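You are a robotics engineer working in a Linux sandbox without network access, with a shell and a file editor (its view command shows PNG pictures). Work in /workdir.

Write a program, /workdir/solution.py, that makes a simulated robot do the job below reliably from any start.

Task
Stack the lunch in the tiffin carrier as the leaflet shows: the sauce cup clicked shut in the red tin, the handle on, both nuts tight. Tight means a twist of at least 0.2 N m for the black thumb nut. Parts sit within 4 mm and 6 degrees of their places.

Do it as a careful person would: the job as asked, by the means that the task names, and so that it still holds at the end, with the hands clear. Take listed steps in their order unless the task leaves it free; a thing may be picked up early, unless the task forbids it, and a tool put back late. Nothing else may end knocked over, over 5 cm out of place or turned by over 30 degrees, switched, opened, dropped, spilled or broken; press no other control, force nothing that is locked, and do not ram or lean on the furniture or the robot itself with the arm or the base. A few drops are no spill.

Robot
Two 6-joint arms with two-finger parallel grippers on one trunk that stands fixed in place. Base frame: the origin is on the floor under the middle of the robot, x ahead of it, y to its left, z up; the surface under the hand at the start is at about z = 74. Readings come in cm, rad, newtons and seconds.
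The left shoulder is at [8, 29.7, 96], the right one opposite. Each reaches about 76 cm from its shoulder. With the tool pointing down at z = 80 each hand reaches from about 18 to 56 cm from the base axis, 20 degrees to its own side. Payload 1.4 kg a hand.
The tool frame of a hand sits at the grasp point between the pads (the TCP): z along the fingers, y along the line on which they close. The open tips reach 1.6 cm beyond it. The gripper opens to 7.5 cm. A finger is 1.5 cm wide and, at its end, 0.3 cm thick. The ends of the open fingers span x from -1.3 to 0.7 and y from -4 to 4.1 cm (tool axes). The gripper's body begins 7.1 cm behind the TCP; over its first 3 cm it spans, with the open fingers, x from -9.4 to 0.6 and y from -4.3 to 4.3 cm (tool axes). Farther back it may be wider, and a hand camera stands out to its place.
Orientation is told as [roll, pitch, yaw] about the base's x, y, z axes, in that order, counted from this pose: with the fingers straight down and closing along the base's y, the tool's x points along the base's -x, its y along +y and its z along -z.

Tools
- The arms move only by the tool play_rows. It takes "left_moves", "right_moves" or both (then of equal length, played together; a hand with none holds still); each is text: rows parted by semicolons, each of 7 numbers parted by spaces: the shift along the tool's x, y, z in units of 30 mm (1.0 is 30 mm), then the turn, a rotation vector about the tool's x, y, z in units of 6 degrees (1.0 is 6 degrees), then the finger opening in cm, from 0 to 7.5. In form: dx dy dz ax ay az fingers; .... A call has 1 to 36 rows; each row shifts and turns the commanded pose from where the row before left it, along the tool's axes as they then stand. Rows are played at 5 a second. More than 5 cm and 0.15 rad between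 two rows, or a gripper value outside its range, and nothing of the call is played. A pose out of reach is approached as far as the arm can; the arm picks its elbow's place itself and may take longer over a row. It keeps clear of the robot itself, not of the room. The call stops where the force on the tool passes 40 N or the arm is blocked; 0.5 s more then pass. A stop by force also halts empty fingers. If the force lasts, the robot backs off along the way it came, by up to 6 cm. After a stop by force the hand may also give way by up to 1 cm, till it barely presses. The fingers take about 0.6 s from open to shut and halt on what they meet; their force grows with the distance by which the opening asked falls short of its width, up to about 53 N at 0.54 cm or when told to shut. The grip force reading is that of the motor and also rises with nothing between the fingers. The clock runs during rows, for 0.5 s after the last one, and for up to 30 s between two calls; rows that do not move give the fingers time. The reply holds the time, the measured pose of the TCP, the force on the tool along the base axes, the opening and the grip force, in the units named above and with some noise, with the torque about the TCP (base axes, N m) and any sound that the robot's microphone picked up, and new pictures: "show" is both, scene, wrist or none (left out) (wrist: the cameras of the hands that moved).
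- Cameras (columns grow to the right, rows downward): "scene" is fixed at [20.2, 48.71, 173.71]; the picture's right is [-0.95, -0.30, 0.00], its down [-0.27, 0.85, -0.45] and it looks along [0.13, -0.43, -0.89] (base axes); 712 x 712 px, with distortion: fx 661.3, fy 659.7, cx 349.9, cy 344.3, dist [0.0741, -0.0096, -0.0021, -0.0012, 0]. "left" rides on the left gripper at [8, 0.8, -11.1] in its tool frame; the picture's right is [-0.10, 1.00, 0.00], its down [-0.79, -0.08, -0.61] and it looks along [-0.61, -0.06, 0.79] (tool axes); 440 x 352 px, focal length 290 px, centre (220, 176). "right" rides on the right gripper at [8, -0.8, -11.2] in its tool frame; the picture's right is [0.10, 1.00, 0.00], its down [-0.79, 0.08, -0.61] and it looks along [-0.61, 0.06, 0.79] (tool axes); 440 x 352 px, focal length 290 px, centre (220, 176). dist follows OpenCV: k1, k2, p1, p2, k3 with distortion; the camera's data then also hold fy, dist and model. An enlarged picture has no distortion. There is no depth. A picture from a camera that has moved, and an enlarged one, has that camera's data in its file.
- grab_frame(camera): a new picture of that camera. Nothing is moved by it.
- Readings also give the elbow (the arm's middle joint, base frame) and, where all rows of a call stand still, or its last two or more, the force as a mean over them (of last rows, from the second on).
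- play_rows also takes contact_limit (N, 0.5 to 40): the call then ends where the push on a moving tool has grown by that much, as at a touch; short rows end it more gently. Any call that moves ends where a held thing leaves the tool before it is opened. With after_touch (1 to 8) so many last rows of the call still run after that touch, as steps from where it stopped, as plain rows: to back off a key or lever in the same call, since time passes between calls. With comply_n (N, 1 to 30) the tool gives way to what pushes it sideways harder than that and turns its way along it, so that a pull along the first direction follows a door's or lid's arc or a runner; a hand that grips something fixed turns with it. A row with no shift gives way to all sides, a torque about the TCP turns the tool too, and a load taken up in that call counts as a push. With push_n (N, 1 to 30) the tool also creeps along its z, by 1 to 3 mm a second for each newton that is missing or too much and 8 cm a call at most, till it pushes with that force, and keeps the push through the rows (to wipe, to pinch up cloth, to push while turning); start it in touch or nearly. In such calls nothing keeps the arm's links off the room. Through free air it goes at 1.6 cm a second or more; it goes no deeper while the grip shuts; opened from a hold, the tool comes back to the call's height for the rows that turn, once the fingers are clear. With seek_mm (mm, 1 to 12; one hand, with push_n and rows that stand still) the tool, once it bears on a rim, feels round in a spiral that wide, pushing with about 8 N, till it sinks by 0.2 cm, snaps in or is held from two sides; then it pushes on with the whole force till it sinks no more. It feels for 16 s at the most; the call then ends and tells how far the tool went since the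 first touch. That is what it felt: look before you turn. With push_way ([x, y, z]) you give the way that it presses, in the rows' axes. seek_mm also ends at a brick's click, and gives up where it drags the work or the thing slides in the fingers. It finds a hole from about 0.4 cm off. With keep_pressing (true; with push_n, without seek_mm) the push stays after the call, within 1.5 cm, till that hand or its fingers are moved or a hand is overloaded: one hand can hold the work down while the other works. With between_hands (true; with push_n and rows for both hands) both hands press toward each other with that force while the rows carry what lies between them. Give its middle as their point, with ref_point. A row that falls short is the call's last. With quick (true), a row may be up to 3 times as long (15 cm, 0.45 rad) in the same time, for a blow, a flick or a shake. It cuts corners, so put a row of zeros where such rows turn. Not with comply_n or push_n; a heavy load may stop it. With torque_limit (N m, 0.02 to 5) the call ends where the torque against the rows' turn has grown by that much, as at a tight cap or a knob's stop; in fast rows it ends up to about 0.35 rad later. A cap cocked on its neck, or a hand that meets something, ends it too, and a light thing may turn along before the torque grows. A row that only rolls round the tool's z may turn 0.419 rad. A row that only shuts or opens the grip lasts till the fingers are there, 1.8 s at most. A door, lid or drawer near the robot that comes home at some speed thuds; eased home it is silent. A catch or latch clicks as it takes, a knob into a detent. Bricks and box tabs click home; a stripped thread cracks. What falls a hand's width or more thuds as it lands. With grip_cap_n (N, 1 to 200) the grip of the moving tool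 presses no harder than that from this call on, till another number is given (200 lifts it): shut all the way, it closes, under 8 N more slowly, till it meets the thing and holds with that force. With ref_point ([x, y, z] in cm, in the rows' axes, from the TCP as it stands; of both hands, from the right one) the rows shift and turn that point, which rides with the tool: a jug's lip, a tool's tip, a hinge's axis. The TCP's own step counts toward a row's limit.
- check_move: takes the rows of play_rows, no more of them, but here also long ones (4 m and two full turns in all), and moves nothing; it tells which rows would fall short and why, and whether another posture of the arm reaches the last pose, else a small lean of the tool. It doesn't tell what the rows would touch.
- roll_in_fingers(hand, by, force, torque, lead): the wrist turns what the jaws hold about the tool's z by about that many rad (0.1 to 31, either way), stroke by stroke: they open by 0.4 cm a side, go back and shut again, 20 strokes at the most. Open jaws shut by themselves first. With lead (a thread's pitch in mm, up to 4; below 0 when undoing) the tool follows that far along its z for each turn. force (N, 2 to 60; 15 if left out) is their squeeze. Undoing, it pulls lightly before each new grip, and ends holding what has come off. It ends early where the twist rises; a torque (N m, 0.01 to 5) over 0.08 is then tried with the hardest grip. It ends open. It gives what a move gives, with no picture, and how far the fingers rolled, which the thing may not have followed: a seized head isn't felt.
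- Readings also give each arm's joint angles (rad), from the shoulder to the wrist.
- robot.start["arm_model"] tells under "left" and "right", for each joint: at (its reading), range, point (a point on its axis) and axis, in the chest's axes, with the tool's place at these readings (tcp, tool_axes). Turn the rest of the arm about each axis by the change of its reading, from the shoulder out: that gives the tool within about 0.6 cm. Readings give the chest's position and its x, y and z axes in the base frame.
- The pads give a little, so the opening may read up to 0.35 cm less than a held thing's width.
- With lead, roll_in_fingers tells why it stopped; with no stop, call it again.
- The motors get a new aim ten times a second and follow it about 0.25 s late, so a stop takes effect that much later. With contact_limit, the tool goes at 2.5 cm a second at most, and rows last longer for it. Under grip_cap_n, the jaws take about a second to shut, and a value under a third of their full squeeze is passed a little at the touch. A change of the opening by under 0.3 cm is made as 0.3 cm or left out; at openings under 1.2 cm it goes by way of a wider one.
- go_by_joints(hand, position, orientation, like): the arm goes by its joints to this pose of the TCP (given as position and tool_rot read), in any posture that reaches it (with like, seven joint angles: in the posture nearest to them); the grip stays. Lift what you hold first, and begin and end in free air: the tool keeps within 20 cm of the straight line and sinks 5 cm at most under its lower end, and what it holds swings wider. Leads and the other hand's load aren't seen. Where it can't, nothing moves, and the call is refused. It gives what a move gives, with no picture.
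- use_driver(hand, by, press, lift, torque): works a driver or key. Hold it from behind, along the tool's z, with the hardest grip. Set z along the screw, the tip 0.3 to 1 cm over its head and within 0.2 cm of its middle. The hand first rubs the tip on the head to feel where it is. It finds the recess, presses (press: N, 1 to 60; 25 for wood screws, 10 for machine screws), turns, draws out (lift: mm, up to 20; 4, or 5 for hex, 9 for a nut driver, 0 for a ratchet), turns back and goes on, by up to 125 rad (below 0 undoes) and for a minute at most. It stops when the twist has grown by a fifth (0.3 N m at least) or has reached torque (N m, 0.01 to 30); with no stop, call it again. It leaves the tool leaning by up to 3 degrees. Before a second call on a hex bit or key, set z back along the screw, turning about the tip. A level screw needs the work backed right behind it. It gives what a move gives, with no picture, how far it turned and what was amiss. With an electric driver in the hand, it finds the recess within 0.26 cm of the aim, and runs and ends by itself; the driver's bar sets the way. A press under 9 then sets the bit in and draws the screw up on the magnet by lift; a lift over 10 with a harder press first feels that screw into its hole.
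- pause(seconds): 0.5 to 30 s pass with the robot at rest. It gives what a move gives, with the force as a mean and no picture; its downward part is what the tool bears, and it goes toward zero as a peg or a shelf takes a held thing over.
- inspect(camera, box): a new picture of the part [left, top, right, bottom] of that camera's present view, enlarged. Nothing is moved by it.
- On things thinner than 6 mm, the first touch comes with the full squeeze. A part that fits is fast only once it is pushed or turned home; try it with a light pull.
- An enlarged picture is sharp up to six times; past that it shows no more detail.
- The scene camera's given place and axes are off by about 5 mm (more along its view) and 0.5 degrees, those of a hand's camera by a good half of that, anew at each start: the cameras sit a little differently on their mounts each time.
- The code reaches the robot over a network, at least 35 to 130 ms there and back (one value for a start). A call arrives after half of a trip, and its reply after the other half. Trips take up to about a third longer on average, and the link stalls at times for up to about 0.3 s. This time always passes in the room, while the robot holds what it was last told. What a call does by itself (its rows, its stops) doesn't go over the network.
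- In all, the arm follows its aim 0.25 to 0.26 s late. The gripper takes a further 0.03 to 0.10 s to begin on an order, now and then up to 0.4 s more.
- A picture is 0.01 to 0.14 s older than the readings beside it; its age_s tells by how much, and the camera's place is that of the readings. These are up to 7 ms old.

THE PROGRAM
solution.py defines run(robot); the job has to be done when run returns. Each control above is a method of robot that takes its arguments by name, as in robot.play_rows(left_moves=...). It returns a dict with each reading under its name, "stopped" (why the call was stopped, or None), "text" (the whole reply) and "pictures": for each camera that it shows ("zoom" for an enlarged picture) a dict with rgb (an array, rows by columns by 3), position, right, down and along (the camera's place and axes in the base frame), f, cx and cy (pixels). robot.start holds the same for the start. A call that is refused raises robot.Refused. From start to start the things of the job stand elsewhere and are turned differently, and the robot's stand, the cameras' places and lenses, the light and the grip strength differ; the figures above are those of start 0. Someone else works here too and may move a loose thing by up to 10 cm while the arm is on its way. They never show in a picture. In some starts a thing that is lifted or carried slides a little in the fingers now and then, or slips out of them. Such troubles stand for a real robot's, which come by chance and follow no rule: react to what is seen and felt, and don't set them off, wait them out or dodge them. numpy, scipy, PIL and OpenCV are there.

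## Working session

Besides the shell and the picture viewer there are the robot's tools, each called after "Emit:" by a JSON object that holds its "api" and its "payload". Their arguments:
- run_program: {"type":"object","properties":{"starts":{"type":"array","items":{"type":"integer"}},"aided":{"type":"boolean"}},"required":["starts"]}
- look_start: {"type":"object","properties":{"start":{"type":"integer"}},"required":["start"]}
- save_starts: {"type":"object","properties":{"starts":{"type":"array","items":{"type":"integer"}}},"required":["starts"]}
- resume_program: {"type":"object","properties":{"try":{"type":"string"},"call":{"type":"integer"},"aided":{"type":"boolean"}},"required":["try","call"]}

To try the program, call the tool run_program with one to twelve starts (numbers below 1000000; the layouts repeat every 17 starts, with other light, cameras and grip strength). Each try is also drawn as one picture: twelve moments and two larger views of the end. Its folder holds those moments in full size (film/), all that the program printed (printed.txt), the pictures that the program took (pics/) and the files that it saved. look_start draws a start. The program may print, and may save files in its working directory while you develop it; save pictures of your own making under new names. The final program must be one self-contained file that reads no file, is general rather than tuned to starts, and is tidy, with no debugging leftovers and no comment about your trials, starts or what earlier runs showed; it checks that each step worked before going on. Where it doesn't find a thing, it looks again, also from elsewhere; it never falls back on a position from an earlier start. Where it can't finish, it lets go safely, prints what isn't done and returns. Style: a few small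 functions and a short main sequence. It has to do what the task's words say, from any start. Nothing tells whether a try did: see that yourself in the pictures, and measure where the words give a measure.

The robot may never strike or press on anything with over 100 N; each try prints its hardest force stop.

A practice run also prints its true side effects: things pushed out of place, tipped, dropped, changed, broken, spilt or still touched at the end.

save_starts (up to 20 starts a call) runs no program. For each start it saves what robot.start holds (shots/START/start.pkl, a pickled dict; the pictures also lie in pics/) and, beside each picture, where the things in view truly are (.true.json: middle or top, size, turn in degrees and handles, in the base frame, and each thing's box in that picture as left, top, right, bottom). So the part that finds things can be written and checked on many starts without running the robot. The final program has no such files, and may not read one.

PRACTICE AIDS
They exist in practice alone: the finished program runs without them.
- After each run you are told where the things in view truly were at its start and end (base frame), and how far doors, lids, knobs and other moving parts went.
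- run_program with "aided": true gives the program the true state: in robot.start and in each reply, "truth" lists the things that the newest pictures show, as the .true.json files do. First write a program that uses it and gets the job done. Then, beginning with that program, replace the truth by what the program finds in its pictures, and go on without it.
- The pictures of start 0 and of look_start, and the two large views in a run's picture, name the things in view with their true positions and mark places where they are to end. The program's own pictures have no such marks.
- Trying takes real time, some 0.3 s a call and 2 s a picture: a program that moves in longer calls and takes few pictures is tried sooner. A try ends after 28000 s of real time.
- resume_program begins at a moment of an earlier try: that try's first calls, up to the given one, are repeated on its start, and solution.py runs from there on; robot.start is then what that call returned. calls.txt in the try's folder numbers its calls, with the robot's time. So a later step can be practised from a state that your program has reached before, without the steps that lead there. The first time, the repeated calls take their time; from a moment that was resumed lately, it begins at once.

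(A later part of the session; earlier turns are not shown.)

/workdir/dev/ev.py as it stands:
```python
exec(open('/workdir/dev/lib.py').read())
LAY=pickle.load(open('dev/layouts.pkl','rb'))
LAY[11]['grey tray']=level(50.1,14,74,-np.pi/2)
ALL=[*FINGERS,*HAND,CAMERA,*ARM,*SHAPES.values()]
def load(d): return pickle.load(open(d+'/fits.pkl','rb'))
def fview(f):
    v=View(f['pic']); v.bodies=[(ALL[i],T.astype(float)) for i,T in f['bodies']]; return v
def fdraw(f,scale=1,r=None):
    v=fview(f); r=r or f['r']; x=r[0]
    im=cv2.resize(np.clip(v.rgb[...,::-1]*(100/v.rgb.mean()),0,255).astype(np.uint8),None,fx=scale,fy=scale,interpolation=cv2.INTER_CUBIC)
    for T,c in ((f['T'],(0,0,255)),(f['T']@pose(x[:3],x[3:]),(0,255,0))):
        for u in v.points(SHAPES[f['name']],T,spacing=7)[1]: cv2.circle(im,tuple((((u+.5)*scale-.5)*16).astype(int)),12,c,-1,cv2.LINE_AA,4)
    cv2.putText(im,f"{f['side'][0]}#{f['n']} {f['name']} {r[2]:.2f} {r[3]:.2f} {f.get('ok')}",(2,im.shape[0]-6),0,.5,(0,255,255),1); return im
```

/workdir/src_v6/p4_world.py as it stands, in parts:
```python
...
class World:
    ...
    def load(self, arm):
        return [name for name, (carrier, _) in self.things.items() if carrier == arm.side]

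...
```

Emit:
{"api": "run_program", "payload": {"starts": [101,102,103,104,105,106,107,108,109,110,111,112]}}

```text
start 101: the program ran to its end; ended at 1955 s after 910 calls; force stops 0; side effects: none; picture: runs/038_start101/film.png
truly, at the start (base frame, cm): tiffin frame middle [48.1, -1.5, 83.6], turned -103.0 degrees; yellow rice tin middle [37.9, 23.3, 76.9], turned -81.0 degrees; green adobo tin middle [51.8, 25.5, 76.9], turned -81.0 degrees; red sauce tin middle [38.8, -35.6, 76.9], turned -96.0 degrees; sauce cup middle [35.1, 35.4, 75.8], turned 117.0 degrees; tiffin lid middle [52.6, -38.0, 75.9], turned 84.0 degrees; carrying handle middle [47.2, -22.3, 78.5], turned -6.0 degrees; sauce cup lid middle [41.7, 37.6, 74.9], turned 99.0 degrees; black thumb nut middle [47.4, 38.5, 75.2], turned 99.0 degrees; black thumb nut middle [51.9, 37.6, 75.2], turned 80.0 degrees; brown tray middle [46.2, -32.3, 75.0], turned -96.0 degrees; grey tray middle [44.2, 28.3, 74.7], turned -81.0 degrees
truly, at the end (base frame, cm): tiffin frame middle [34.9, 0.2, 83.6], turned -106.0 degrees; yellow rice tin middle [34.9, 0.2, 77.1], turned -106.0 degrees; green adobo tin middle [34.8, 0.2, 81.7], turned -106.0 degrees; red sauce tin middle [34.9, 0.1, 86.3], turned -106.0 degrees; sauce cup middle [34.9, 0.0, 85.9], turned -6.0 degrees; tiffin lid middle [34.9, 0.0, 89.7], turned 125.0 degrees; carrying handle middle [34.9, 0.1, 92.5], turned 74.0 degrees; black thumb nut middle [36.8, 6.9, 92.7], turned 1.0 degrees; black thumb nut middle [33.0, -6.6, 92.7], turned -19.0 degrees; brown tray middle [46.2, -32.3, 75.0], turned -96.0 degrees; grey tray middle [44.2, 28.3, 74.7], turned -81.0 degrees
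Trouble: the lid is not where it was
Trouble: stopped in row 1 (right hand): the held thing left the tool; the commanded pose is now the measured one

start 102: the program ran to its end; ended at 1938 s after 869 calls; force stops 0; side effects: none; picture: runs/038_start102/film.png
truly, at the start (base frame, cm): tiffin frame middle [44.3, -5.1, 83.6], turned -159.0 degrees; yellow rice tin middle [32.2, 19.7, 76.9], turned -93.0 degrees; green adobo tin middle [46.2, 19.0, 76.9], turned -93.0 degrees; red sauce tin middle [29.9, -41.8, 76.9], turned -88.0 degrees; sauce cup middle [30.1, 35.4, 75.8], turned 30.0 degrees; tiffin lid middle [44.9, -44.1, 75.9], turned -34.0 degrees; carrying handle middle [36.3, -27.5, 78.5], turned 2.0 degrees; sauce cup lid middle [38.8, 32.9, 74.9], turned 87.0 degrees; black thumb nut middle [44.3, 36.0, 75.2], turned 97.0 degrees; black thumb nut middle [52.2, 29.6, 75.2], turned -87.0 degrees; brown tray middle [36.8, -37.5, 75.0], turned -88.0 degrees; grey tray middle [39.4, 23.4, 74.7], turned -93.0 degrees
truly, at the end (base frame, cm): tiffin frame middle [34.4, -2.6, 83.6], turned -90.0 degrees; yellow rice tin middle [34.4, -2.5, 77.1], turned -89.0 degrees; green adobo tin middle [34.4, -2.7, 81.7], turned -90.0 degrees; red sauce tin middle [34.4, -2.5, 86.3], turned 90.0 degrees; tiffin lid middle [34.4, -2.4, 89.7], turned 11.0 degrees; carrying handle middle [34.5, -2.7, 92.5], turned 90.0 degrees; black thumb nut middle [34.4, 4.4, 92.7], turned 51.0 degrees; black thumb nut middle [34.5, -9.6, 92.7], turned -171.0 degrees; brown tray middle [36.8, -37.5, 75.0], turned -88.0 degrees; grey tray middle [39.4, 23.4, 74.7], turned -93.0 degrees

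start 103: the program ran to its end; ended at 1781 s after 823 calls; force stops 0; side effects: none; picture: runs/038_start103/film.png
truly, at the start (base frame, cm): tiffin frame middle [47.2, 0.1, 83.6], turned 179.0 degrees; yellow rice tin middle [36.9, 25.8, 76.9], turned -89.0 degrees; green adobo tin middle [50.9, 26.0, 76.9], turned -89.0 degrees; red sauce tin middle [36.8, -33.0, 76.9], turned -93.0 degrees; sauce cup middle [36.5, 41.9, 75.8], turned 104.0 degrees; tiffin lid middle [51.2, -38.3, 75.9], turned -32.0 degrees; carrying handle middle [44.5, -19.4, 78.5], turned -3.0 degrees; sauce cup lid middle [42.7, 39.4, 74.9], turned 91.0 degrees; black thumb nut middle [48.5, 39.5, 75.2], turned 91.0 degrees; black thumb nut middle [53.4, 38.2, 75.2], turned 157.0 degrees; grey tray middle [43.9, 29.9, 74.7], turned -89.0 degrees; brown tray middle [44.0, -29.4, 75.0], turned -93.0 degrees
truly, at the end (base frame, cm): tiffin frame middle [35.2, 0.3, 83.6], turned 89.0 degrees; yellow rice tin middle [35.3, 0.2, 77.1], turned -92.0 degrees; green adobo tin middle [35.1, 0.3, 81.7], turned -92.0 degrees; red sauce tin middle [35.2, 0.3, 86.3], turned -91.0 degrees; tiffin lid middle [35.2, 0.3, 89.7], turned 27.0 degrees; carrying handle middle [35.2, 0.4, 92.5], turned 88.0 degrees; black thumb nut middle [35.4, 7.3, 92.7], turned 35.0 degrees; black thumb nut middle [35.0, -6.7, 92.7], turned 61.0 degrees; brown tray middle [44.0, -29.4, 75.0], turned -93.0 degrees; grey tray middle [43.8, 29.9, 74.7], turned -89.0 degrees

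start 104: the program ran to its end; ended at 1970 s after 959 calls; force stops 0; side effects: none; picture: runs/038_start104/film.png
truly, at the start (base frame, cm): tiffin frame middle [47.7, -17.1, 83.6], turned 77.0 degrees; yellow rice tin middle [39.0, 9.2, 76.9], turned -83.0 degrees; green adobo tin middle [52.9, 10.9, 76.9], turned -83.0 degrees; red sauce tin middle [38.0, -51.9, 76.9], turned -87.0 degrees; sauce cup middle [35.3, 22.3, 75.8], turned 97.0 degrees; tiffin lid middle [52.4, -50.6, 75.9], turned 103.0 degrees; carrying handle middle [42.2, -37.6, 78.5], turned 13.0 degrees; sauce cup lid middle [43.3, 23.3, 74.9], turned 97.0 degrees; black thumb nut middle [49.0, 24.0, 75.2], turned 97.0 degrees; black thumb nut middle [55.3, 25.3, 75.2], turned 124.0 degrees; brown tray middle [44.5, -47.3, 75.0], turned -77.0 degrees; grey tray middle [45.4, 14.0, 74.7], turned -83.0 degrees
truly, at the end (base frame, cm): tiffin frame middle [34.9, -11.9, 83.6], turned 91.0 degrees; yellow rice tin middle [34.8, -11.9, 77.1], turned -90.0 degrees; green adobo tin middle [34.8, -11.8, 81.7], turned -90.0 degrees; red sauce tin middle [34.8, -11.8, 86.3], turned -89.0 degrees; tiffin lid middle [34.8, -11.9, 89.7], turned 163.0 degrees; carrying handle middle [34.9, -11.8, 92.5], turned 90.0 degrees; black thumb nut middle [34.8, -4.9, 92.7], turned -9.0 degrees; black thumb nut middle [35.0, -18.9, 92.7], turned 68.0 degrees; brown tray middle [44.5, -47.3, 75.0], turned -77.0 degrees

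start 105: the program ran to its end; ended at 2078 s after 952 calls; force stops 0; side effects: none; picture: runs/038_start105/film.png
truly, at the start (base frame, cm): tiffin frame middle [37.0, -18.9, 83.6], turned 68.0 degrees; yellow rice tin middle [30.4, 5.3, 76.9], turned -88.0 degrees; green adobo tin middle [44.4, 5.8, 76.9], turned -88.0 degrees; red sauce tin middle [31.8, -56.9, 76.9], turned -103.0 degrees; sauce cup middle [27.9, 18.8, 75.8], turned 92.0 degrees; tiffin lid middle [46.2, -57.6, 75.9], turned -171.0 degrees; carrying handle middle [41.7, -44.7, 78.5], turned -13.0 degrees; sauce cup lid middle [35.9, 19.0, 74.9], turned 92.0 degrees; black thumb nut middle [41.7, 19.3, 75.2], turned 92.0 degrees; black thumb nut middle [46.2, 18.1, 75.2], turned -47.0 degrees; brown tray middle [39.5, -54.5, 75.0], turned -103.0 degrees; grey tray middle [37.2, 9.6, 74.7], turned -88.0 degrees
truly, at the end (base frame, cm): tiffin frame middle [33.1, -15.3, 83.6], turned 82.0 degrees; yellow rice tin middle [33.1, -15.3, 77.1], turned -98.0 degrees; green adobo tin middle [33.0, -15.3, 81.7], turned -98.0 degrees; red sauce tin middle [33.1, -15.3, 86.3], turned -98.0 degrees; tiffin lid middle [33.1, -15.3, 89.7], turned -135.0 degrees; carrying handle middle [33.1, -15.3, 92.5], turned 82.0 degrees; sauce cup lid middle [33.3, -15.3, 87.1], turned 115.0 degrees; black thumb nut middle [32.2, -22.3, 92.7], turned -12.0 degrees; black thumb nut middle [34.1, -8.4, 92.7], turned 164.0 degrees; brown tray middle [39.5, -54.5, 75.0], turned -103.0 degrees
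Trouble: the lid is not where it was

start 106: the program ran to its end; ended at 2088 s after 965 calls; force stops 0; side effects: none; picture: runs/038_start106/film.png
truly, at the start (base frame, cm): tiffin frame middle [34.9, -14.7, 83.6], turned -49.0 degrees; yellow rice tin middle [30.3, 11.0, 76.9], turned -90.0 degrees; green adobo tin middle [44.3, 11.0, 76.9], turned -90.0 degrees; red sauce tin middle [34.5, -52.2, 76.9], turned -94.0 degrees; sauce cup middle [28.3, 24.5, 75.8], turned 90.0 degrees; tiffin lid middle [48.4, -54.1, 75.9], turned 86.0 degrees; carrying handle middle [42.3, -38.7, 78.5], turned -4.0 degrees; sauce cup lid middle [36.3, 24.5, 74.9], turned 90.0 degrees; black thumb nut middle [42.1, 24.5, 75.2], turned 90.0 degrees; black thumb nut middle [47.6, 24.5, 75.2], turned 90.0 degrees; grey tray middle [37.3, 15.0, 74.7], turned -90.0 degrees; brown tray middle [41.7, -48.7, 75.0], turned -94.0 degrees; leaflet middle [72.3, -23.8, 87.3], turned -81.0 degrees
truly, at the end (base frame, cm): tiffin frame middle [33.5, -9.6, 83.6], turned -65.0 degrees; yellow rice tin middle [33.5, -9.6, 77.1], turned -65.0 degrees; green adobo tin middle [33.4, -9.7, 81.7], turned -65.0 degrees; red sauce tin middle [33.5, -9.5, 86.3], turned -65.0 degrees; sauce cup middle [33.5, -9.6, 85.9], turned 114.0 degrees; tiffin lid middle [33.4, -9.5, 89.7], turned 142.0 degrees; carrying handle middle [33.4, -9.6, 92.5], turned -65.0 degrees; sauce cup lid middle [33.5, -9.6, 87.1], turned -50.0 degrees; black thumb nut middle [36.5, -15.9, 92.7], turned -77.0 degrees; black thumb nut middle [30.5, -3.3, 92.7], turned -34.0 degrees; brown tray middle [41.7, -48.7, 75.0], turned -94.0 degrees
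Trouble: the cup is not where it was

start 107: the program ran to its end; ended at 2143 s after 1014 calls; force stops 0; side effects: none; picture: runs/038_start107/film.png
truly, at the start (base frame, cm): tiffin frame middle [44.8, -23.1, 83.6], turned -85.0 degrees; yellow rice tin middle [38.9, 2.8, 76.9], turned -91.0 degrees; green adobo tin middle [52.9, 2.7, 76.9], turned -91.0 degrees; red sauce tin middle [41.6, -55.8, 76.9], turned -84.0 degrees; sauce cup middle [37.1, 16.3, 75.8], turned 89.0 degrees; tiffin lid middle [55.2, -52.8, 75.9], turned 173.0 degrees; carrying handle middle [47.1, -41.1, 78.5], turned 6.0 degrees; sauce cup lid middle [45.1, 16.2, 74.9], turned 89.0 degrees; black thumb nut middle [50.9, 16.2, 75.2], turned 89.0 degrees; black thumb nut middle [56.4, 16.1, 75.2], turned 89.0 degrees; brown tray middle [48.2, -51.0, 75.0], turned -84.0 degrees; grey tray middle [46.0, 6.7, 74.7], turned -91.0 degrees
truly, at the end (base frame, cm): tiffin frame middle [35.4, -17.5, 83.6], turned -62.0 degrees; yellow rice tin middle [35.5, -17.5, 77.1], turned 118.0 degrees; green adobo tin middle [35.4, -17.6, 81.7], turned -63.0 degrees; red sauce tin middle [35.5, -17.6, 86.3], turned -62.0 degrees; sauce cup middle [35.4, -17.5, 85.9], turned 59.0 degrees; tiffin lid middle [35.6, -17.6, 89.7], turned -141.0 degrees; carrying handle middle [35.3, -17.6, 92.5], turned 118.0 degrees; sauce cup lid middle [35.4, -17.5, 87.1], turned 12.0 degrees; black thumb nut middle [32.2, -11.3, 92.7], turned -51.0 degrees; black thumb nut middle [38.7, -23.7, 92.7], turned 1.0 degrees; brown tray middle [48.2, -51.0, 75.0], turned -84.0 degrees

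start 108: the program ran to its end; ended at 2002 s after 944 calls; force stops 0; side effects: none; picture: runs/038_start108/film.png
truly, at the start (base frame, cm): tiffin frame middle [48.9, -1.0, 83.6], turned 66.0 degrees; yellow rice tin middle [40.0, 23.5, 76.9], turned -90.0 degrees; green adobo tin middle [54.0, 23.6, 76.9], turned -90.0 degrees; red sauce tin middle [41.8, -37.6, 76.9], turned -94.0 degrees; sauce cup middle [38.0, 37.0, 75.8], turned 90.0 degrees; tiffin lid middle [55.7, -39.5, 75.9], turned 86.0 degrees; carrying handle middle [49.7, -24.1, 78.5], turned -4.0 degrees; sauce cup lid middle [46.0, 37.0, 74.9], turned 90.0 degrees; black thumb nut middle [51.8, 37.1, 75.2], turned 90.0 degrees; black thumb nut middle [57.3, 37.1, 75.2], turned 90.0 degrees; brown tray middle [49.0, -34.1, 75.0], turned -94.0 degrees; grey tray middle [47.0, 27.5, 74.7], turned -90.0 degrees
truly, at the end (base frame, cm): tiffin frame middle [37.9, 1.1, 83.6], turned 86.0 degrees; yellow rice tin middle [37.9, 1.1, 77.1], turned -94.0 degrees; green adobo tin middle [37.9, 1.0, 81.7], turned -94.0 degrees; red sauce tin middle [37.8, 1.1, 86.3], turned -94.0 degrees; sauce cup middle [37.9, 1.2, 85.9], turned 130.0 degrees; tiffin lid middle [37.8, 1.1, 89.7], turned 141.0 degrees; carrying handle middle [37.8, 1.2, 92.5], turned 86.0 degrees; black thumb nut middle [37.4, -5.9, 92.7], turned -170.0 degrees; black thumb nut middle [38.4, 8.1, 92.7], turned -12.0 degrees; brown tray middle [49.0, -34.1, 75.0], turned -94.0 degrees; grey tray middle [47.0, 27.5, 74.7], turned -90.0 degrees

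start 109: the program ran to its end; ended at 1959 s after 897 calls; force stops 0; side effects: none; picture: runs/038_start109/film.png
truly, at the start (base frame, cm): tiffin frame middle [39.4, -0.4, 83.6], turned -93.0 degrees; yellow rice tin middle [28.9, 23.0, 76.9], turned -91.0 degrees; green adobo tin middle [42.9, 22.8, 76.9], turned -91.0 degrees; red sauce tin middle [31.4, -34.7, 76.9], turned -93.0 degrees; sauce cup middle [27.1, 36.5, 75.8], turned 89.0 degrees; tiffin lid middle [45.7, -33.8, 75.9], turned -107.0 degrees; carrying handle middle [39.0, -21.0, 78.5], turned -3.0 degrees; sauce cup lid middle [35.1, 36.4, 74.9], turned 89.0 degrees; black thumb nut middle [40.9, 36.3, 75.2], turned 89.0 degrees; black thumb nut middle [47.8, 38.1, 75.2], turned 83.0 degrees; grey tray middle [35.9, 26.9, 74.7], turned -91.0 degrees; brown tray middle [38.5, -31.0, 75.0], turned -93.0 degrees
truly, at the end (base frame, cm): tiffin frame middle [34.7, -0.1, 83.6], turned -99.0 degrees; yellow rice tin middle [34.6, -0.2, 77.1], turned -99.0 degrees; green adobo tin middle [34.6, -0.2, 81.7], turned -99.0 degrees; red sauce tin middle [34.6, 0.0, 86.3], turned -99.0 degrees; tiffin lid middle [34.6, 0.0, 89.7], turned -53.0 degrees; carrying handle middle [34.7, -0.2, 92.5], turned 81.0 degrees; black thumb nut middle [35.8, 6.8, 92.7], turned -16.0 degrees; black thumb nut middle [33.6, -7.0, 92.7], turned 40.0 degrees; brown tray middle [38.5, -31.0, 75.0], turned -93.0 degrees; grey tray middle [35.9, 26.9, 74.7], turned -91.0 degrees

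start 110: the program ran to its end; ended at 1785 s after 842 calls; force stops 0; side effects: none; picture: runs/038_start110/film.png
truly, at the start (base frame, cm): tiffin frame middle [48.4, -13.8, 83.6], turned 120.0 degrees; yellow rice tin middle [37.4, 16.6, 76.9], turned -91.0 degrees; green adobo tin middle [51.4, 16.5, 76.9], turned -91.0 degrees; red sauce tin middle [35.7, -45.8, 76.9], turned -97.0 degrees; sauce cup middle [35.5, 30.1, 75.8], turned 89.0 degrees; tiffin lid middle [50.1, -43.4, 75.9], turned -180.0 degrees; carrying handle middle [44.4, -32.8, 78.5], turned -7.0 degrees; sauce cup lid middle [43.5, 32.0, 74.9], turned -4.0 degrees; black thumb nut middle [49.3, 31.6, 75.2], turned -29.0 degrees; black thumb nut middle [56.3, 29.0, 75.2], turned -167.0 degrees; brown tray middle [43.2, -42.7, 75.0], turned -97.0 degrees; grey tray middle [44.4, 20.5, 74.7], turned -91.0 degrees
truly, at the end (base frame, cm): tiffin frame middle [33.5, -4.7, 83.6], turned 118.0 degrees; yellow rice tin middle [33.5, -4.7, 77.1], turned -62.0 degrees; green adobo tin middle [33.4, -4.8, 81.7], turned 117.0 degrees; red sauce tin middle [33.5, -4.8, 86.3], turned -63.0 degrees; tiffin lid middle [33.5, -4.9, 89.7], turned -123.0 degrees; carrying handle middle [33.5, -4.8, 92.5], turned -63.0 degrees; black thumb nut middle [30.2, 1.5, 92.7], turned -98.0 degrees; black thumb nut middle [36.7, -11.0, 92.7], turned 150.0 degrees; brown tray middle [43.2, -42.7, 75.0], turned -97.0 degrees

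start 111: the program ran to its end; ended at 2028 s after 1002 calls; force stops 0; side effects: none; picture: runs/038_start111/film.png
truly, at the start (base frame, cm): tiffin frame middle [53.0, -6.7, 83.6], turned 6.0 degrees; yellow rice tin middle [39.4, 18.5, 76.9], turned -91.0 degrees; green adobo tin middle [53.4, 18.3, 76.9], turned -91.0 degrees; red sauce tin middle [44.1, -43.7, 76.9], turned -84.0 degrees; sauce cup middle [38.3, 33.1, 75.8], turned -81.0 degrees; tiffin lid middle [58.9, -46.1, 75.9], turned 172.0 degrees; carrying handle middle [49.5, -29.1, 78.5], turned 6.0 degrees; sauce cup lid middle [45.6, 31.9, 74.9], turned 89.0 degrees; black thumb nut middle [51.8, 34.2, 75.2], turned 40.0 degrees; black thumb nut middle [57.0, 33.3, 75.2], turned 50.0 degrees; brown tray middle [50.6, -39.0, 75.0], turned -84.0 degrees; grey tray middle [46.4, 22.4, 74.7], turned -91.0 degrees
truly, at the end (base frame, cm): tiffin frame middle [37.5, -2.3, 83.6], turned -77.0 degrees; yellow rice tin middle [37.6, -2.2, 77.1], turned -77.0 degrees; green adobo tin middle [37.5, -2.3, 81.7], turned -76.0 degrees; red sauce tin middle [37.5, -2.2, 86.3], turned 103.0 degrees; tiffin lid middle [37.6, -2.1, 89.7], turned -171.0 degrees; carrying handle middle [37.4, -2.2, 92.5], turned 103.0 degrees; black thumb nut middle [35.9, 4.6, 92.7], turned 23.0 degrees; black thumb nut middle [39.1, -9.1, 92.7], turned 9.0 degrees; brown tray middle [50.6, -39.0, 75.0], turned -84.0 degrees
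Trouble: stopped in row 5 (right hand): the held thing left the tool; the commanded pose is now the measured one

start 112: the program ran to its end; ended at 1986 s after 931 calls; force stops 0; side effects: none; picture: runs/038_start112/film.png
truly, at the start (base frame, cm): tiffin frame middle [50.2, -2.5, 83.6], turned -41.0 degrees; yellow rice tin middle [35.4, 21.5, 76.9], turned -95.0 degrees; green adobo tin middle [49.3, 20.1, 76.9], turned -95.0 degrees; red sauce tin middle [35.3, -42.5, 76.9], turned -88.0 degrees; sauce cup middle [32.4, 35.0, 75.8], turned 108.0 degrees; tiffin lid middle [49.0, -40.6, 75.9], turned 90.0 degrees; carrying handle middle [42.1, -25.6, 78.5], turned 0.0 degrees; sauce cup lid middle [45.9, 33.5, 74.9], turned 139.0 degrees; black thumb nut middle [51.7, 31.5, 75.2], turned 169.0 degrees; black thumb nut middle [56.5, 33.2, 75.2], turned -70.0 degrees; brown tray middle [42.0, -35.6, 75.0], turned -90.0 degrees; grey tray middle [42.7, 24.8, 74.7], turned -95.0 degrees
truly, at the end (base frame, cm): tiffin frame middle [33.8, 1.1, 83.6], turned -100.0 degrees; yellow rice tin middle [33.8, 1.0, 77.1], turned -100.0 degrees; green adobo tin middle [33.7, 1.1, 81.7], turned -100.0 degrees; red sauce tin middle [33.8, 1.2, 86.3], turned -101.0 degrees; sauce cup middle [33.8, 1.1, 85.9], turned 6.0 degrees; tiffin lid middle [33.8, 1.3, 89.7], turned 137.0 degrees; carrying handle middle [33.9, 1.1, 92.5], turned 80.0 degrees; black thumb nut middle [35.0, 8.0, 92.7], turned 75.0 degrees; black thumb nut middle [32.6, -5.7, 92.7], turned -153.0 degrees; brown tray middle [42.0, -35.6, 75.0], turned -90.0 degrees; grey tray middle [42.5, 24.2, 74.7], turned -96.0 degrees
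Trouble: stopped in row 8 (left hand): the held thing left the tool; the commanded pose is now the measured one
```

```bash
cd /workdir; ls runs/038_start101 runs/038_start101/film | head -40; cat runs/038_start101/printed.txt; tail -5 runs/038_start101/calls.txt | cut -c1-400
```

```text
runs/038_start101:
calls.txt
film
film.png
pics
printed.txt
solution.py

runs/038_start101/film:
00_0s.png
01_59s.png
02_102s.png
03_174s.png
04_281s.png
05_452s.png
06_640s.png
07_897s.png
08_1116s.png
09_1385s.png
10_1624s.png
11_1955s.png
Trouble: the lid is not where it was
Trouble: stopped in row 1 (right hand): the held thing left the tool; the commanded pose is now the measured one
906 1935.0 s play_rows
907 1943.0 s play_rows
908 1944.7 s play_rows
909 1952.8 s play_rows
910 1955.1 s play_rows
```

View /workdir/runs/038_start112/film.png

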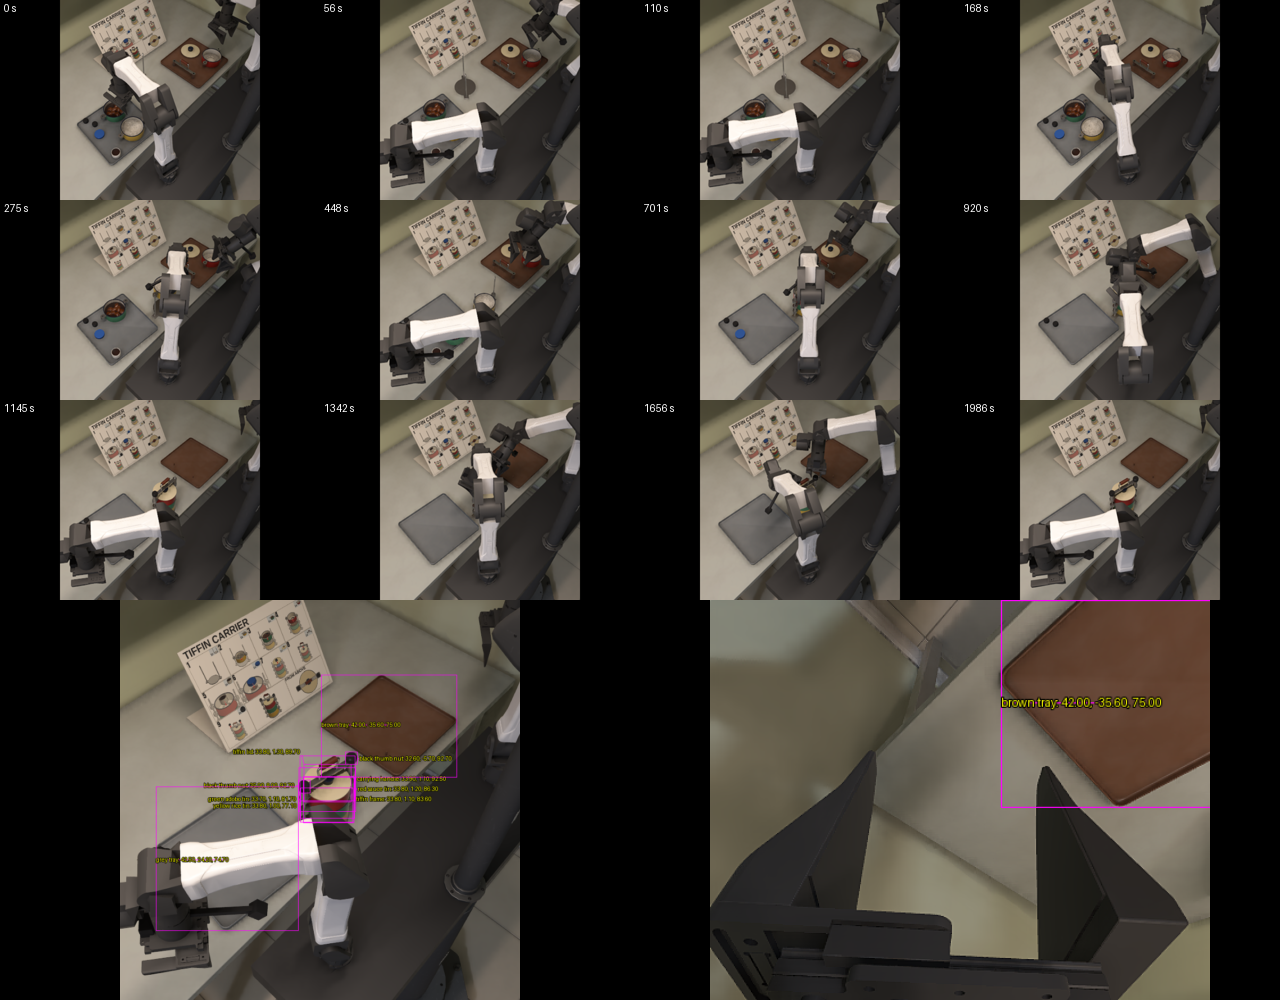

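```bash
cd /workdir; ls runs/038_start101/pics | wc -l; ls runs/038_start101/pics | head -12; cat runs/038_start101/pics/$(ls runs/038_start101/pics | grep json | sed -n 30p) | head -c 900; echo; cat dev/show.py; cut -d' ' -f4- runs/038_start101/calls.txt | sort | uniq -c; head -20 runs/038_start101/calls.txt
```

```text
534
000_left.json
000_left.png
000_right.json
000_right.png
000_scene.json
000_scene.png
004_left.json
004_left.png
005_right.json
005_right.png
008_zoom.json
008_zoom.png
{"position": [19.18, 31.24, 107.29], "right": [0.0592, 0.9981, 0.0155], "down": [0.5668, -0.0465, 0.8226], "along": [0.8217, -0.0399, -0.5685], "f": 290.1, "cx": 220.0, "cy": 176.0, "age_s": 0.032}
exec(open('/workdir/dev/ev.py').read())
def pics(d,ns,scale=1,cols=3,out='/tmp/f.png',names=None):
    F=load(d); ims=[]
    for n in ns:
        fs=[f for f in F if f['n']==n and f['mode']=='measure' and (not names or f['name'] in names)]
        if not fs: continue
        v=fview(fs[0]); im=cv2.resize(np.clip(v.rgb[...,::-1]*(100/v.rgb.mean()),0,255).astype(np.uint8),(440*scale,352*scale),interpolation=cv2.INTER_CUBIC); k=440*scale/v.rgb.shape[1]
        for i,f in enumerate(fs):
            v=fview(f); x=f['r'][0]
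            for u in v.points(SHAPES[f['name']],f['T']@pose(x[:3],x[3:]),spacing=7)[1]: cv2.circle(im,tuple((((u+.5)*k-.5)*16).astype(int)),10,(0,255,0) if f.get('ok') else (0,0,255) if f.get('ok') is not None else (255,128,0),-1,cv2.LINE_AA,4)
            cv2.putText(im,f"{f['side'][0]}#{n} {f['name']} {f['r'][2]:.2f} {f['r'][3]:.2f}",(2,12+12*i),0,.4,(0,255,255),1)
        ims.append(im)
    ims+=[ims[0]*0]*(-len(ims)%cols); cv2.imwrite(out,np.vstack([np.hstack(ims[i:i+cols]) for i in range(0,len(ims),cols)]))
if __name__=='__main__': pics('runs/'+sys.argv[1],[int(a) for a in sys.argv[4:]],int(sys.argv[2]),int(sys.argv[3]))
     27 grab_frame
    237 inspect
    646 play_rows
1 5.6 s play_rows
2 9.2 s play_rows
3 9.3 s grab_frame
4 9.5 s grab_frame
5 13.6 s play_rows
6 13.6 s inspect
7 13.8 s grab_frame
8 14.3 s inspect
9 15.0 s grab_frame
10 16.0 s inspect
11 16.5 s grab_frame
12 17.2 s inspect
13 18.3 s grab_frame
14 19.8 s inspect
15 24.2 s play_rows
16 30.3 s play_rows
17 30.4 s grab_frame
18 30.6 s grab_frame
19 32.0 s inspect
20 33.1 s grab_frame
```

```bash
cd /workdir; cat > dev/lastcap.py <<'E'
import sys,glob,json,cv2,numpy as np
def last_cap(run,xy):
    P=np.array([*xy,87.6]); got=[]
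    for j in sorted(glob.glob(f'runs/{run}/pics/*.json'),key=lambda s:int(s.split('/')[-1].split('_')[0])):
        if 'scene' in j: continue
        c=json.load(open(j)); d=P-c['position']; z=d@c['along']
        if z<5: continue
        u=np.array([d@c['right'],d@c['down']])/z*c['f']+[c['cx'],c['cy']]; r=c['f']/z
        if not (3*r<u[0]<440-3*r and 3*r<u[1]<352-3*r): continue
        im=cv2.imread(j[:-4]+'png'); h=cv2.cvtColor(im,cv2.COLOR_BGR2HSV)
        w=h[max(int(u[1]-3*r),0):int(u[1]+3*r),max(int(u[0]-3*r),0):int(u[0]+3*r)]
        b=((w[...,0]>97)&(w[...,0]<120)&(w[...,1]>100)).sum()/r**2
        if b>7: got.append((j,im,u,r,b))
    return got
ims=[]
for run,xy in eval(sys.argv[1]).items():
    g=last_cap(run,xy)
    if not g: print(run,'none'); continue
    j,im,u,r,b=g[-1]
    M=np.array([[20/r,0,150-u[0]*20/r],[0,20/r,150-u[1]*20/r]])
    im=cv2.warpAffine(np.clip(im*(105/im.mean()),0,255).astype(np.uint8),M,(300,300),flags=cv2.INTER_CUBIC)
    cv2.putText(im,run[4:]+' '+j.split('/')[-1][:-5],(3,14),0,.5,(0,255,255),1); ims.append(im)
ims+=[ims[0]*0]*(-len(ims)%4); cv2.imwrite('/tmp/f.png',np.vstack([np.hstack(ims[i:i+4]) for i in range(0,len(ims),4)]))
E
python3 dev/lastcap.py "dict(zip(['038_start%d'%i for i in range(101,113)],[(34.9,.1),(34.4,-2.5),(35.2,.3),(34.8,-11.8),(33.1,-15.3),(33.5,-9.5),(35.5,-17.6),(37.8,1.1),(34.6,0),(33.5,-4.8),(37.5,-2.2),(33.8,1.2)]))"
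```

```text
(no output)
```

View /tmp/f.png

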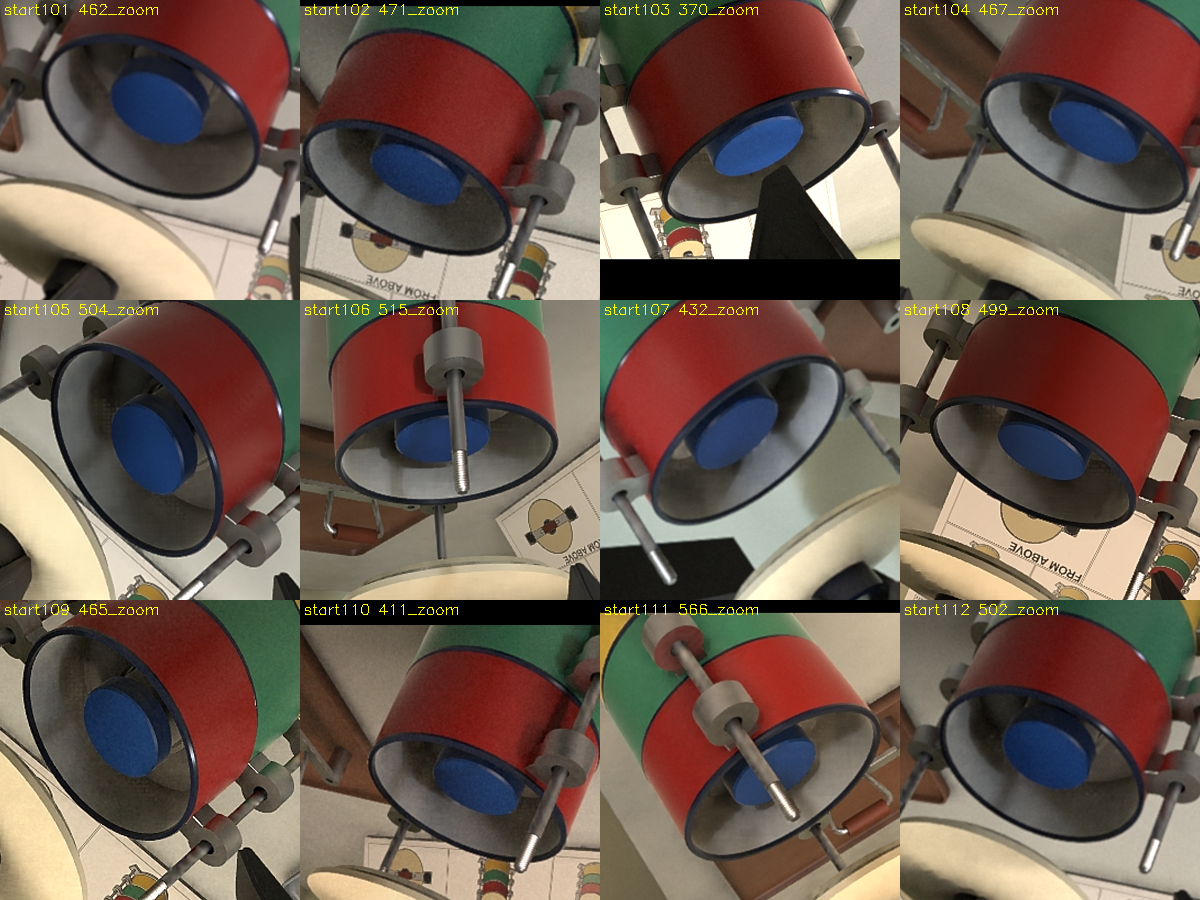

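```bash
cd /workdir; for s in 101 111 112; do echo $s; grep grab_frame runs/038_start$s/calls.txt | awk '$1>45{printf "%s(%ds) ",$1,$2}'; echo; done
```

```text
101
122(217s) 127(224s) 188(340s) 193(346s) 242(435s) 293(529s) 389(736s) 391(744s) 477(921s) 
111
174(267s) 179(274s) 257(397s) 262(404s) 314(508s) 489(855s) 490(855s) 492(863s) 
112
46(80s) 48(82s) 50(84s) 54(101s) 56(102s) 60(117s) 62(118s) 64(120s) 67(122s) 69(123s) 72(137s) 150(288s) 155(296s) 186(399s) 188(404s) 190(406s) 194(422s) 259(516s) 264(523s) 309(608s) 355(701s) 
```

```bash
cd /workdir; cat > /tmp/m.py <<'E'
import glob,cv2,numpy as np,sys
ims=[]
for run,ns in eval(sys.argv[1]):
    for n in ns:
        f=glob.glob(f'runs/{run}/pics/{n:03d}_*.png')
        if not f: continue
        im=cv2.imread(f[0]); im=cv2.resize(np.clip(im*(105/im.mean()),0,255).astype(np.uint8),(330,264)); cv2.putText(im,run[4:]+' '+f[0].split('/')[-1][:-4],(3,14),0,.5,(0,255,255),1); ims.append(im)
ims+=[ims[0]*0]*(-len(ims)%4); cv2.imwrite('/tmp/f.png',np.vstack([np.hstack(ims[i:i+4]) for i in range(0,len(ims),4)]))
E
ls runs/038_start101/pics | grep png | awk -F_ '$1>365 && $1<400' | tr '\n' ' '; echo;  ls runs/038_start111/pics | grep png | awk -F_ '$1>460 && $1<500' | tr '\n' ' '; echo; ls runs/038_start112/pics | grep png | awk -F_ '$1>165 && $1<200' | tr '\n' ' '
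```

```text
366_zoom.png 367_zoom.png 372_zoom.png 373_zoom.png 379_zoom.png 380_zoom.png 386_zoom.png 387_zoom.png 392_zoom.png 393_zoom.png 396_zoom.png 397_zoom.png 
466_zoom.png 467_zoom.png 473_zoom.png 474_zoom.png 480_zoom.png 481_zoom.png 486_zoom.png 487_zoom.png 490_zoom.png 491_zoom.png 499_zoom.png 
166_zoom.png 170_zoom.png 171_zoom.png 180_left.png 181_zoom.png 186_left.png 187_zoom.png 196_zoom.png 197_zoom.png 
```

```bash
cd /workdir; for s in 101 111 112; do ls runs/038_start$s/pics | grep png | grep -v zoom | tr '\n' ' '; echo; sed -n '1,2000p' runs/038_start$s/calls.txt | grep -c -v play_rows;  done; sed -n 172,200p runs/038_start112/calls.txt | tr '\n' ';'
```

```text
000_left.png 000_right.png 000_scene.png 004_left.png 005_right.png 009_right.png 011_right.png 013_right.png 015_right.png 021_left.png 022_left.png 024_left.png 026_left.png 029_left.png 031_left.png 034_left.png 036_left.png 038_left.png 040_left.png 042_right.png 047_right.png 147_left.png 153_left.png 221_left.png 226_left.png 279_right.png 333_left.png 435_right.png 437_right.png 527_right.png 
264
000_left.png 000_right.png 000_scene.png 004_left.png 005_right.png 007_right.png 008_right.png 011_right.png 013_right.png 015_right.png 018_right.png 024_left.png 025_left.png 031_left.png 033_left.png 035_left.png 038_left.png 040_left.png 042_left.png 044_left.png 047_right.png 052_right.png 204_left.png 209_left.png 293_left.png 299_left.png 355_right.png 540_right.png 541_right.png 543_right.png 
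282
000_left.png 000_right.png 000_scene.png 004_left.png 005_right.png 008_right.png 009_right.png 011_right.png 013_right.png 016_right.png 020_right.png 022_right.png 025_right.png 029_right.png 032_right.png 034_right.png 037_right.png 039_right.png 041_right.png 049_left.png 051_left.png 053_left.png 056_left.png 058_left.png 060_left.png 063_left.png 069_right.png 071_left.png 077_left.png 079_left.png 081_left.png 084_left.png 086_right.png 091_right.png 180_left.png 186_left.png 222_left.png 224_left.png 226_left.png 231_right.png 299_left.png 304_left.png 352_right.png 401_left.png 
268
172 352.2 s play_rows;173 353.8 s play_rows;174 353.9 s inspect;175 357.5 s play_rows;176 359.3 s play_rows;177 361.2 s play_rows;178 363.4 s play_rows;179 371.3 s play_rows;180 372.3 s play_rows;181 380.2 s play_rows;182 385.2 s play_rows;183 396.5 s play_rows;184 398.9 s play_rows;185 399.0 s inspect;186 399.3 s grab_frame;187 404.0 s play_rows;188 404.0 s grab_frame;189 406.2 s play_rows;190 406.2 s grab_frame;191 412.8 s play_rows;192 420.8 s play_rows;193 422.5 s play_rows;194 422.6 s grab_frame;195 423.1 s inspect;196 424.1 s inspect;197 432.9 s play_rows;198 434.7 s play_rows;199 448.1 s play_rows;200 452.3 s play_rows;
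```

```bash
cd /workdir; l(){ ls runs/038_start$1/pics | grep png | awk -F_ -v a=$2 -v b=$3 '$1+0>=a && $1+0<=b{printf "%d,",$1}'; }; echo $(l 101 520 560) / $(l 111 525 545) / $(l 112 205 233); python3 /tmp/m.py "[('038_start111',[$(l 111 528 544)]),('038_start112',[$(l 112 208 233)])]"
```

```text
526,527,528,534,535,539,541,547,550,551,553,554,557,558, / 540,541,543,544, / 208,221,222,224,226,231,232,233,
```

View /tmp/f.png

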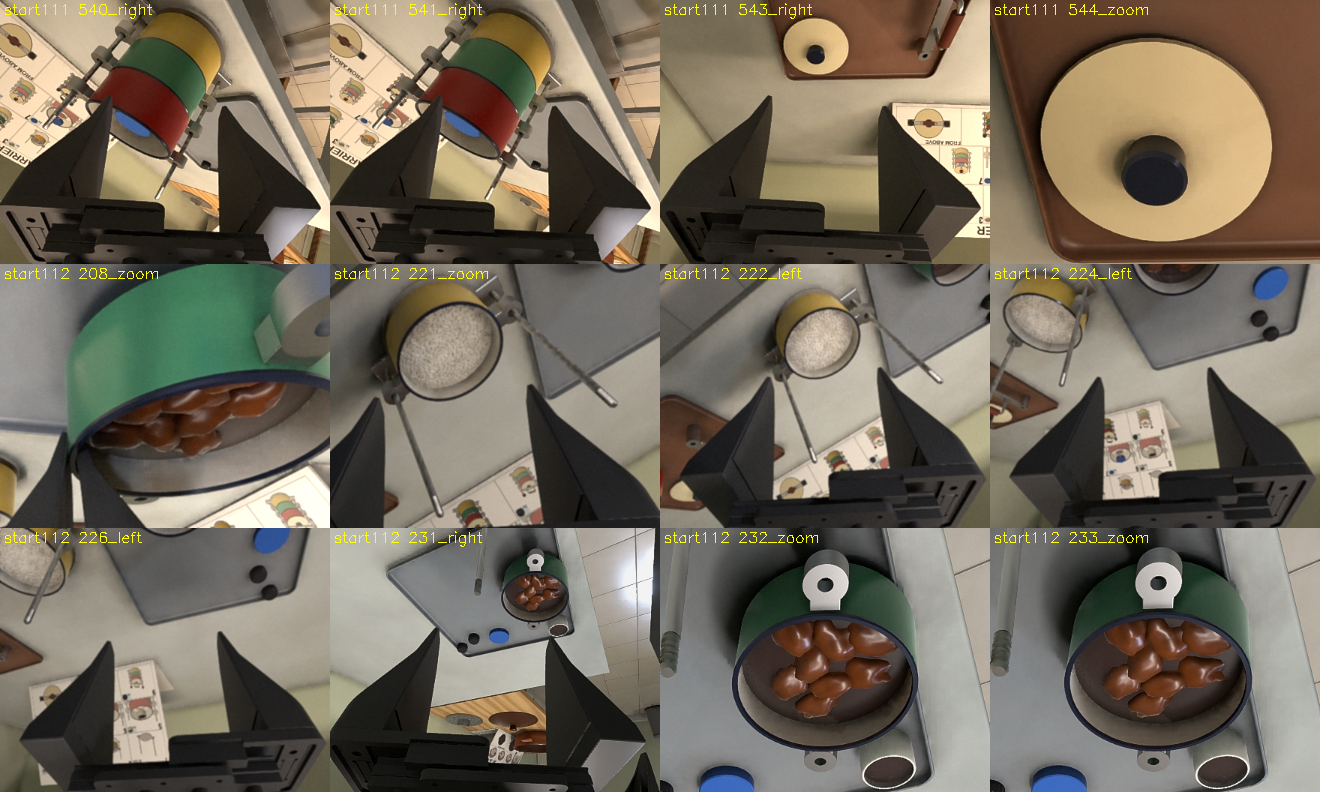

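```bash
cd /workdir; l(){ ls runs/038_start$1/pics | grep png | awk -F_ -v a=$2 -v b=$3 '$1+0>=a && $1+0<=b{printf "%d,",$1}'; }; python3 /tmp/m.py "[('038_start101',[$(l 101 420 440) $(l 101 500 535)])]"
```

```text
(no output)
```

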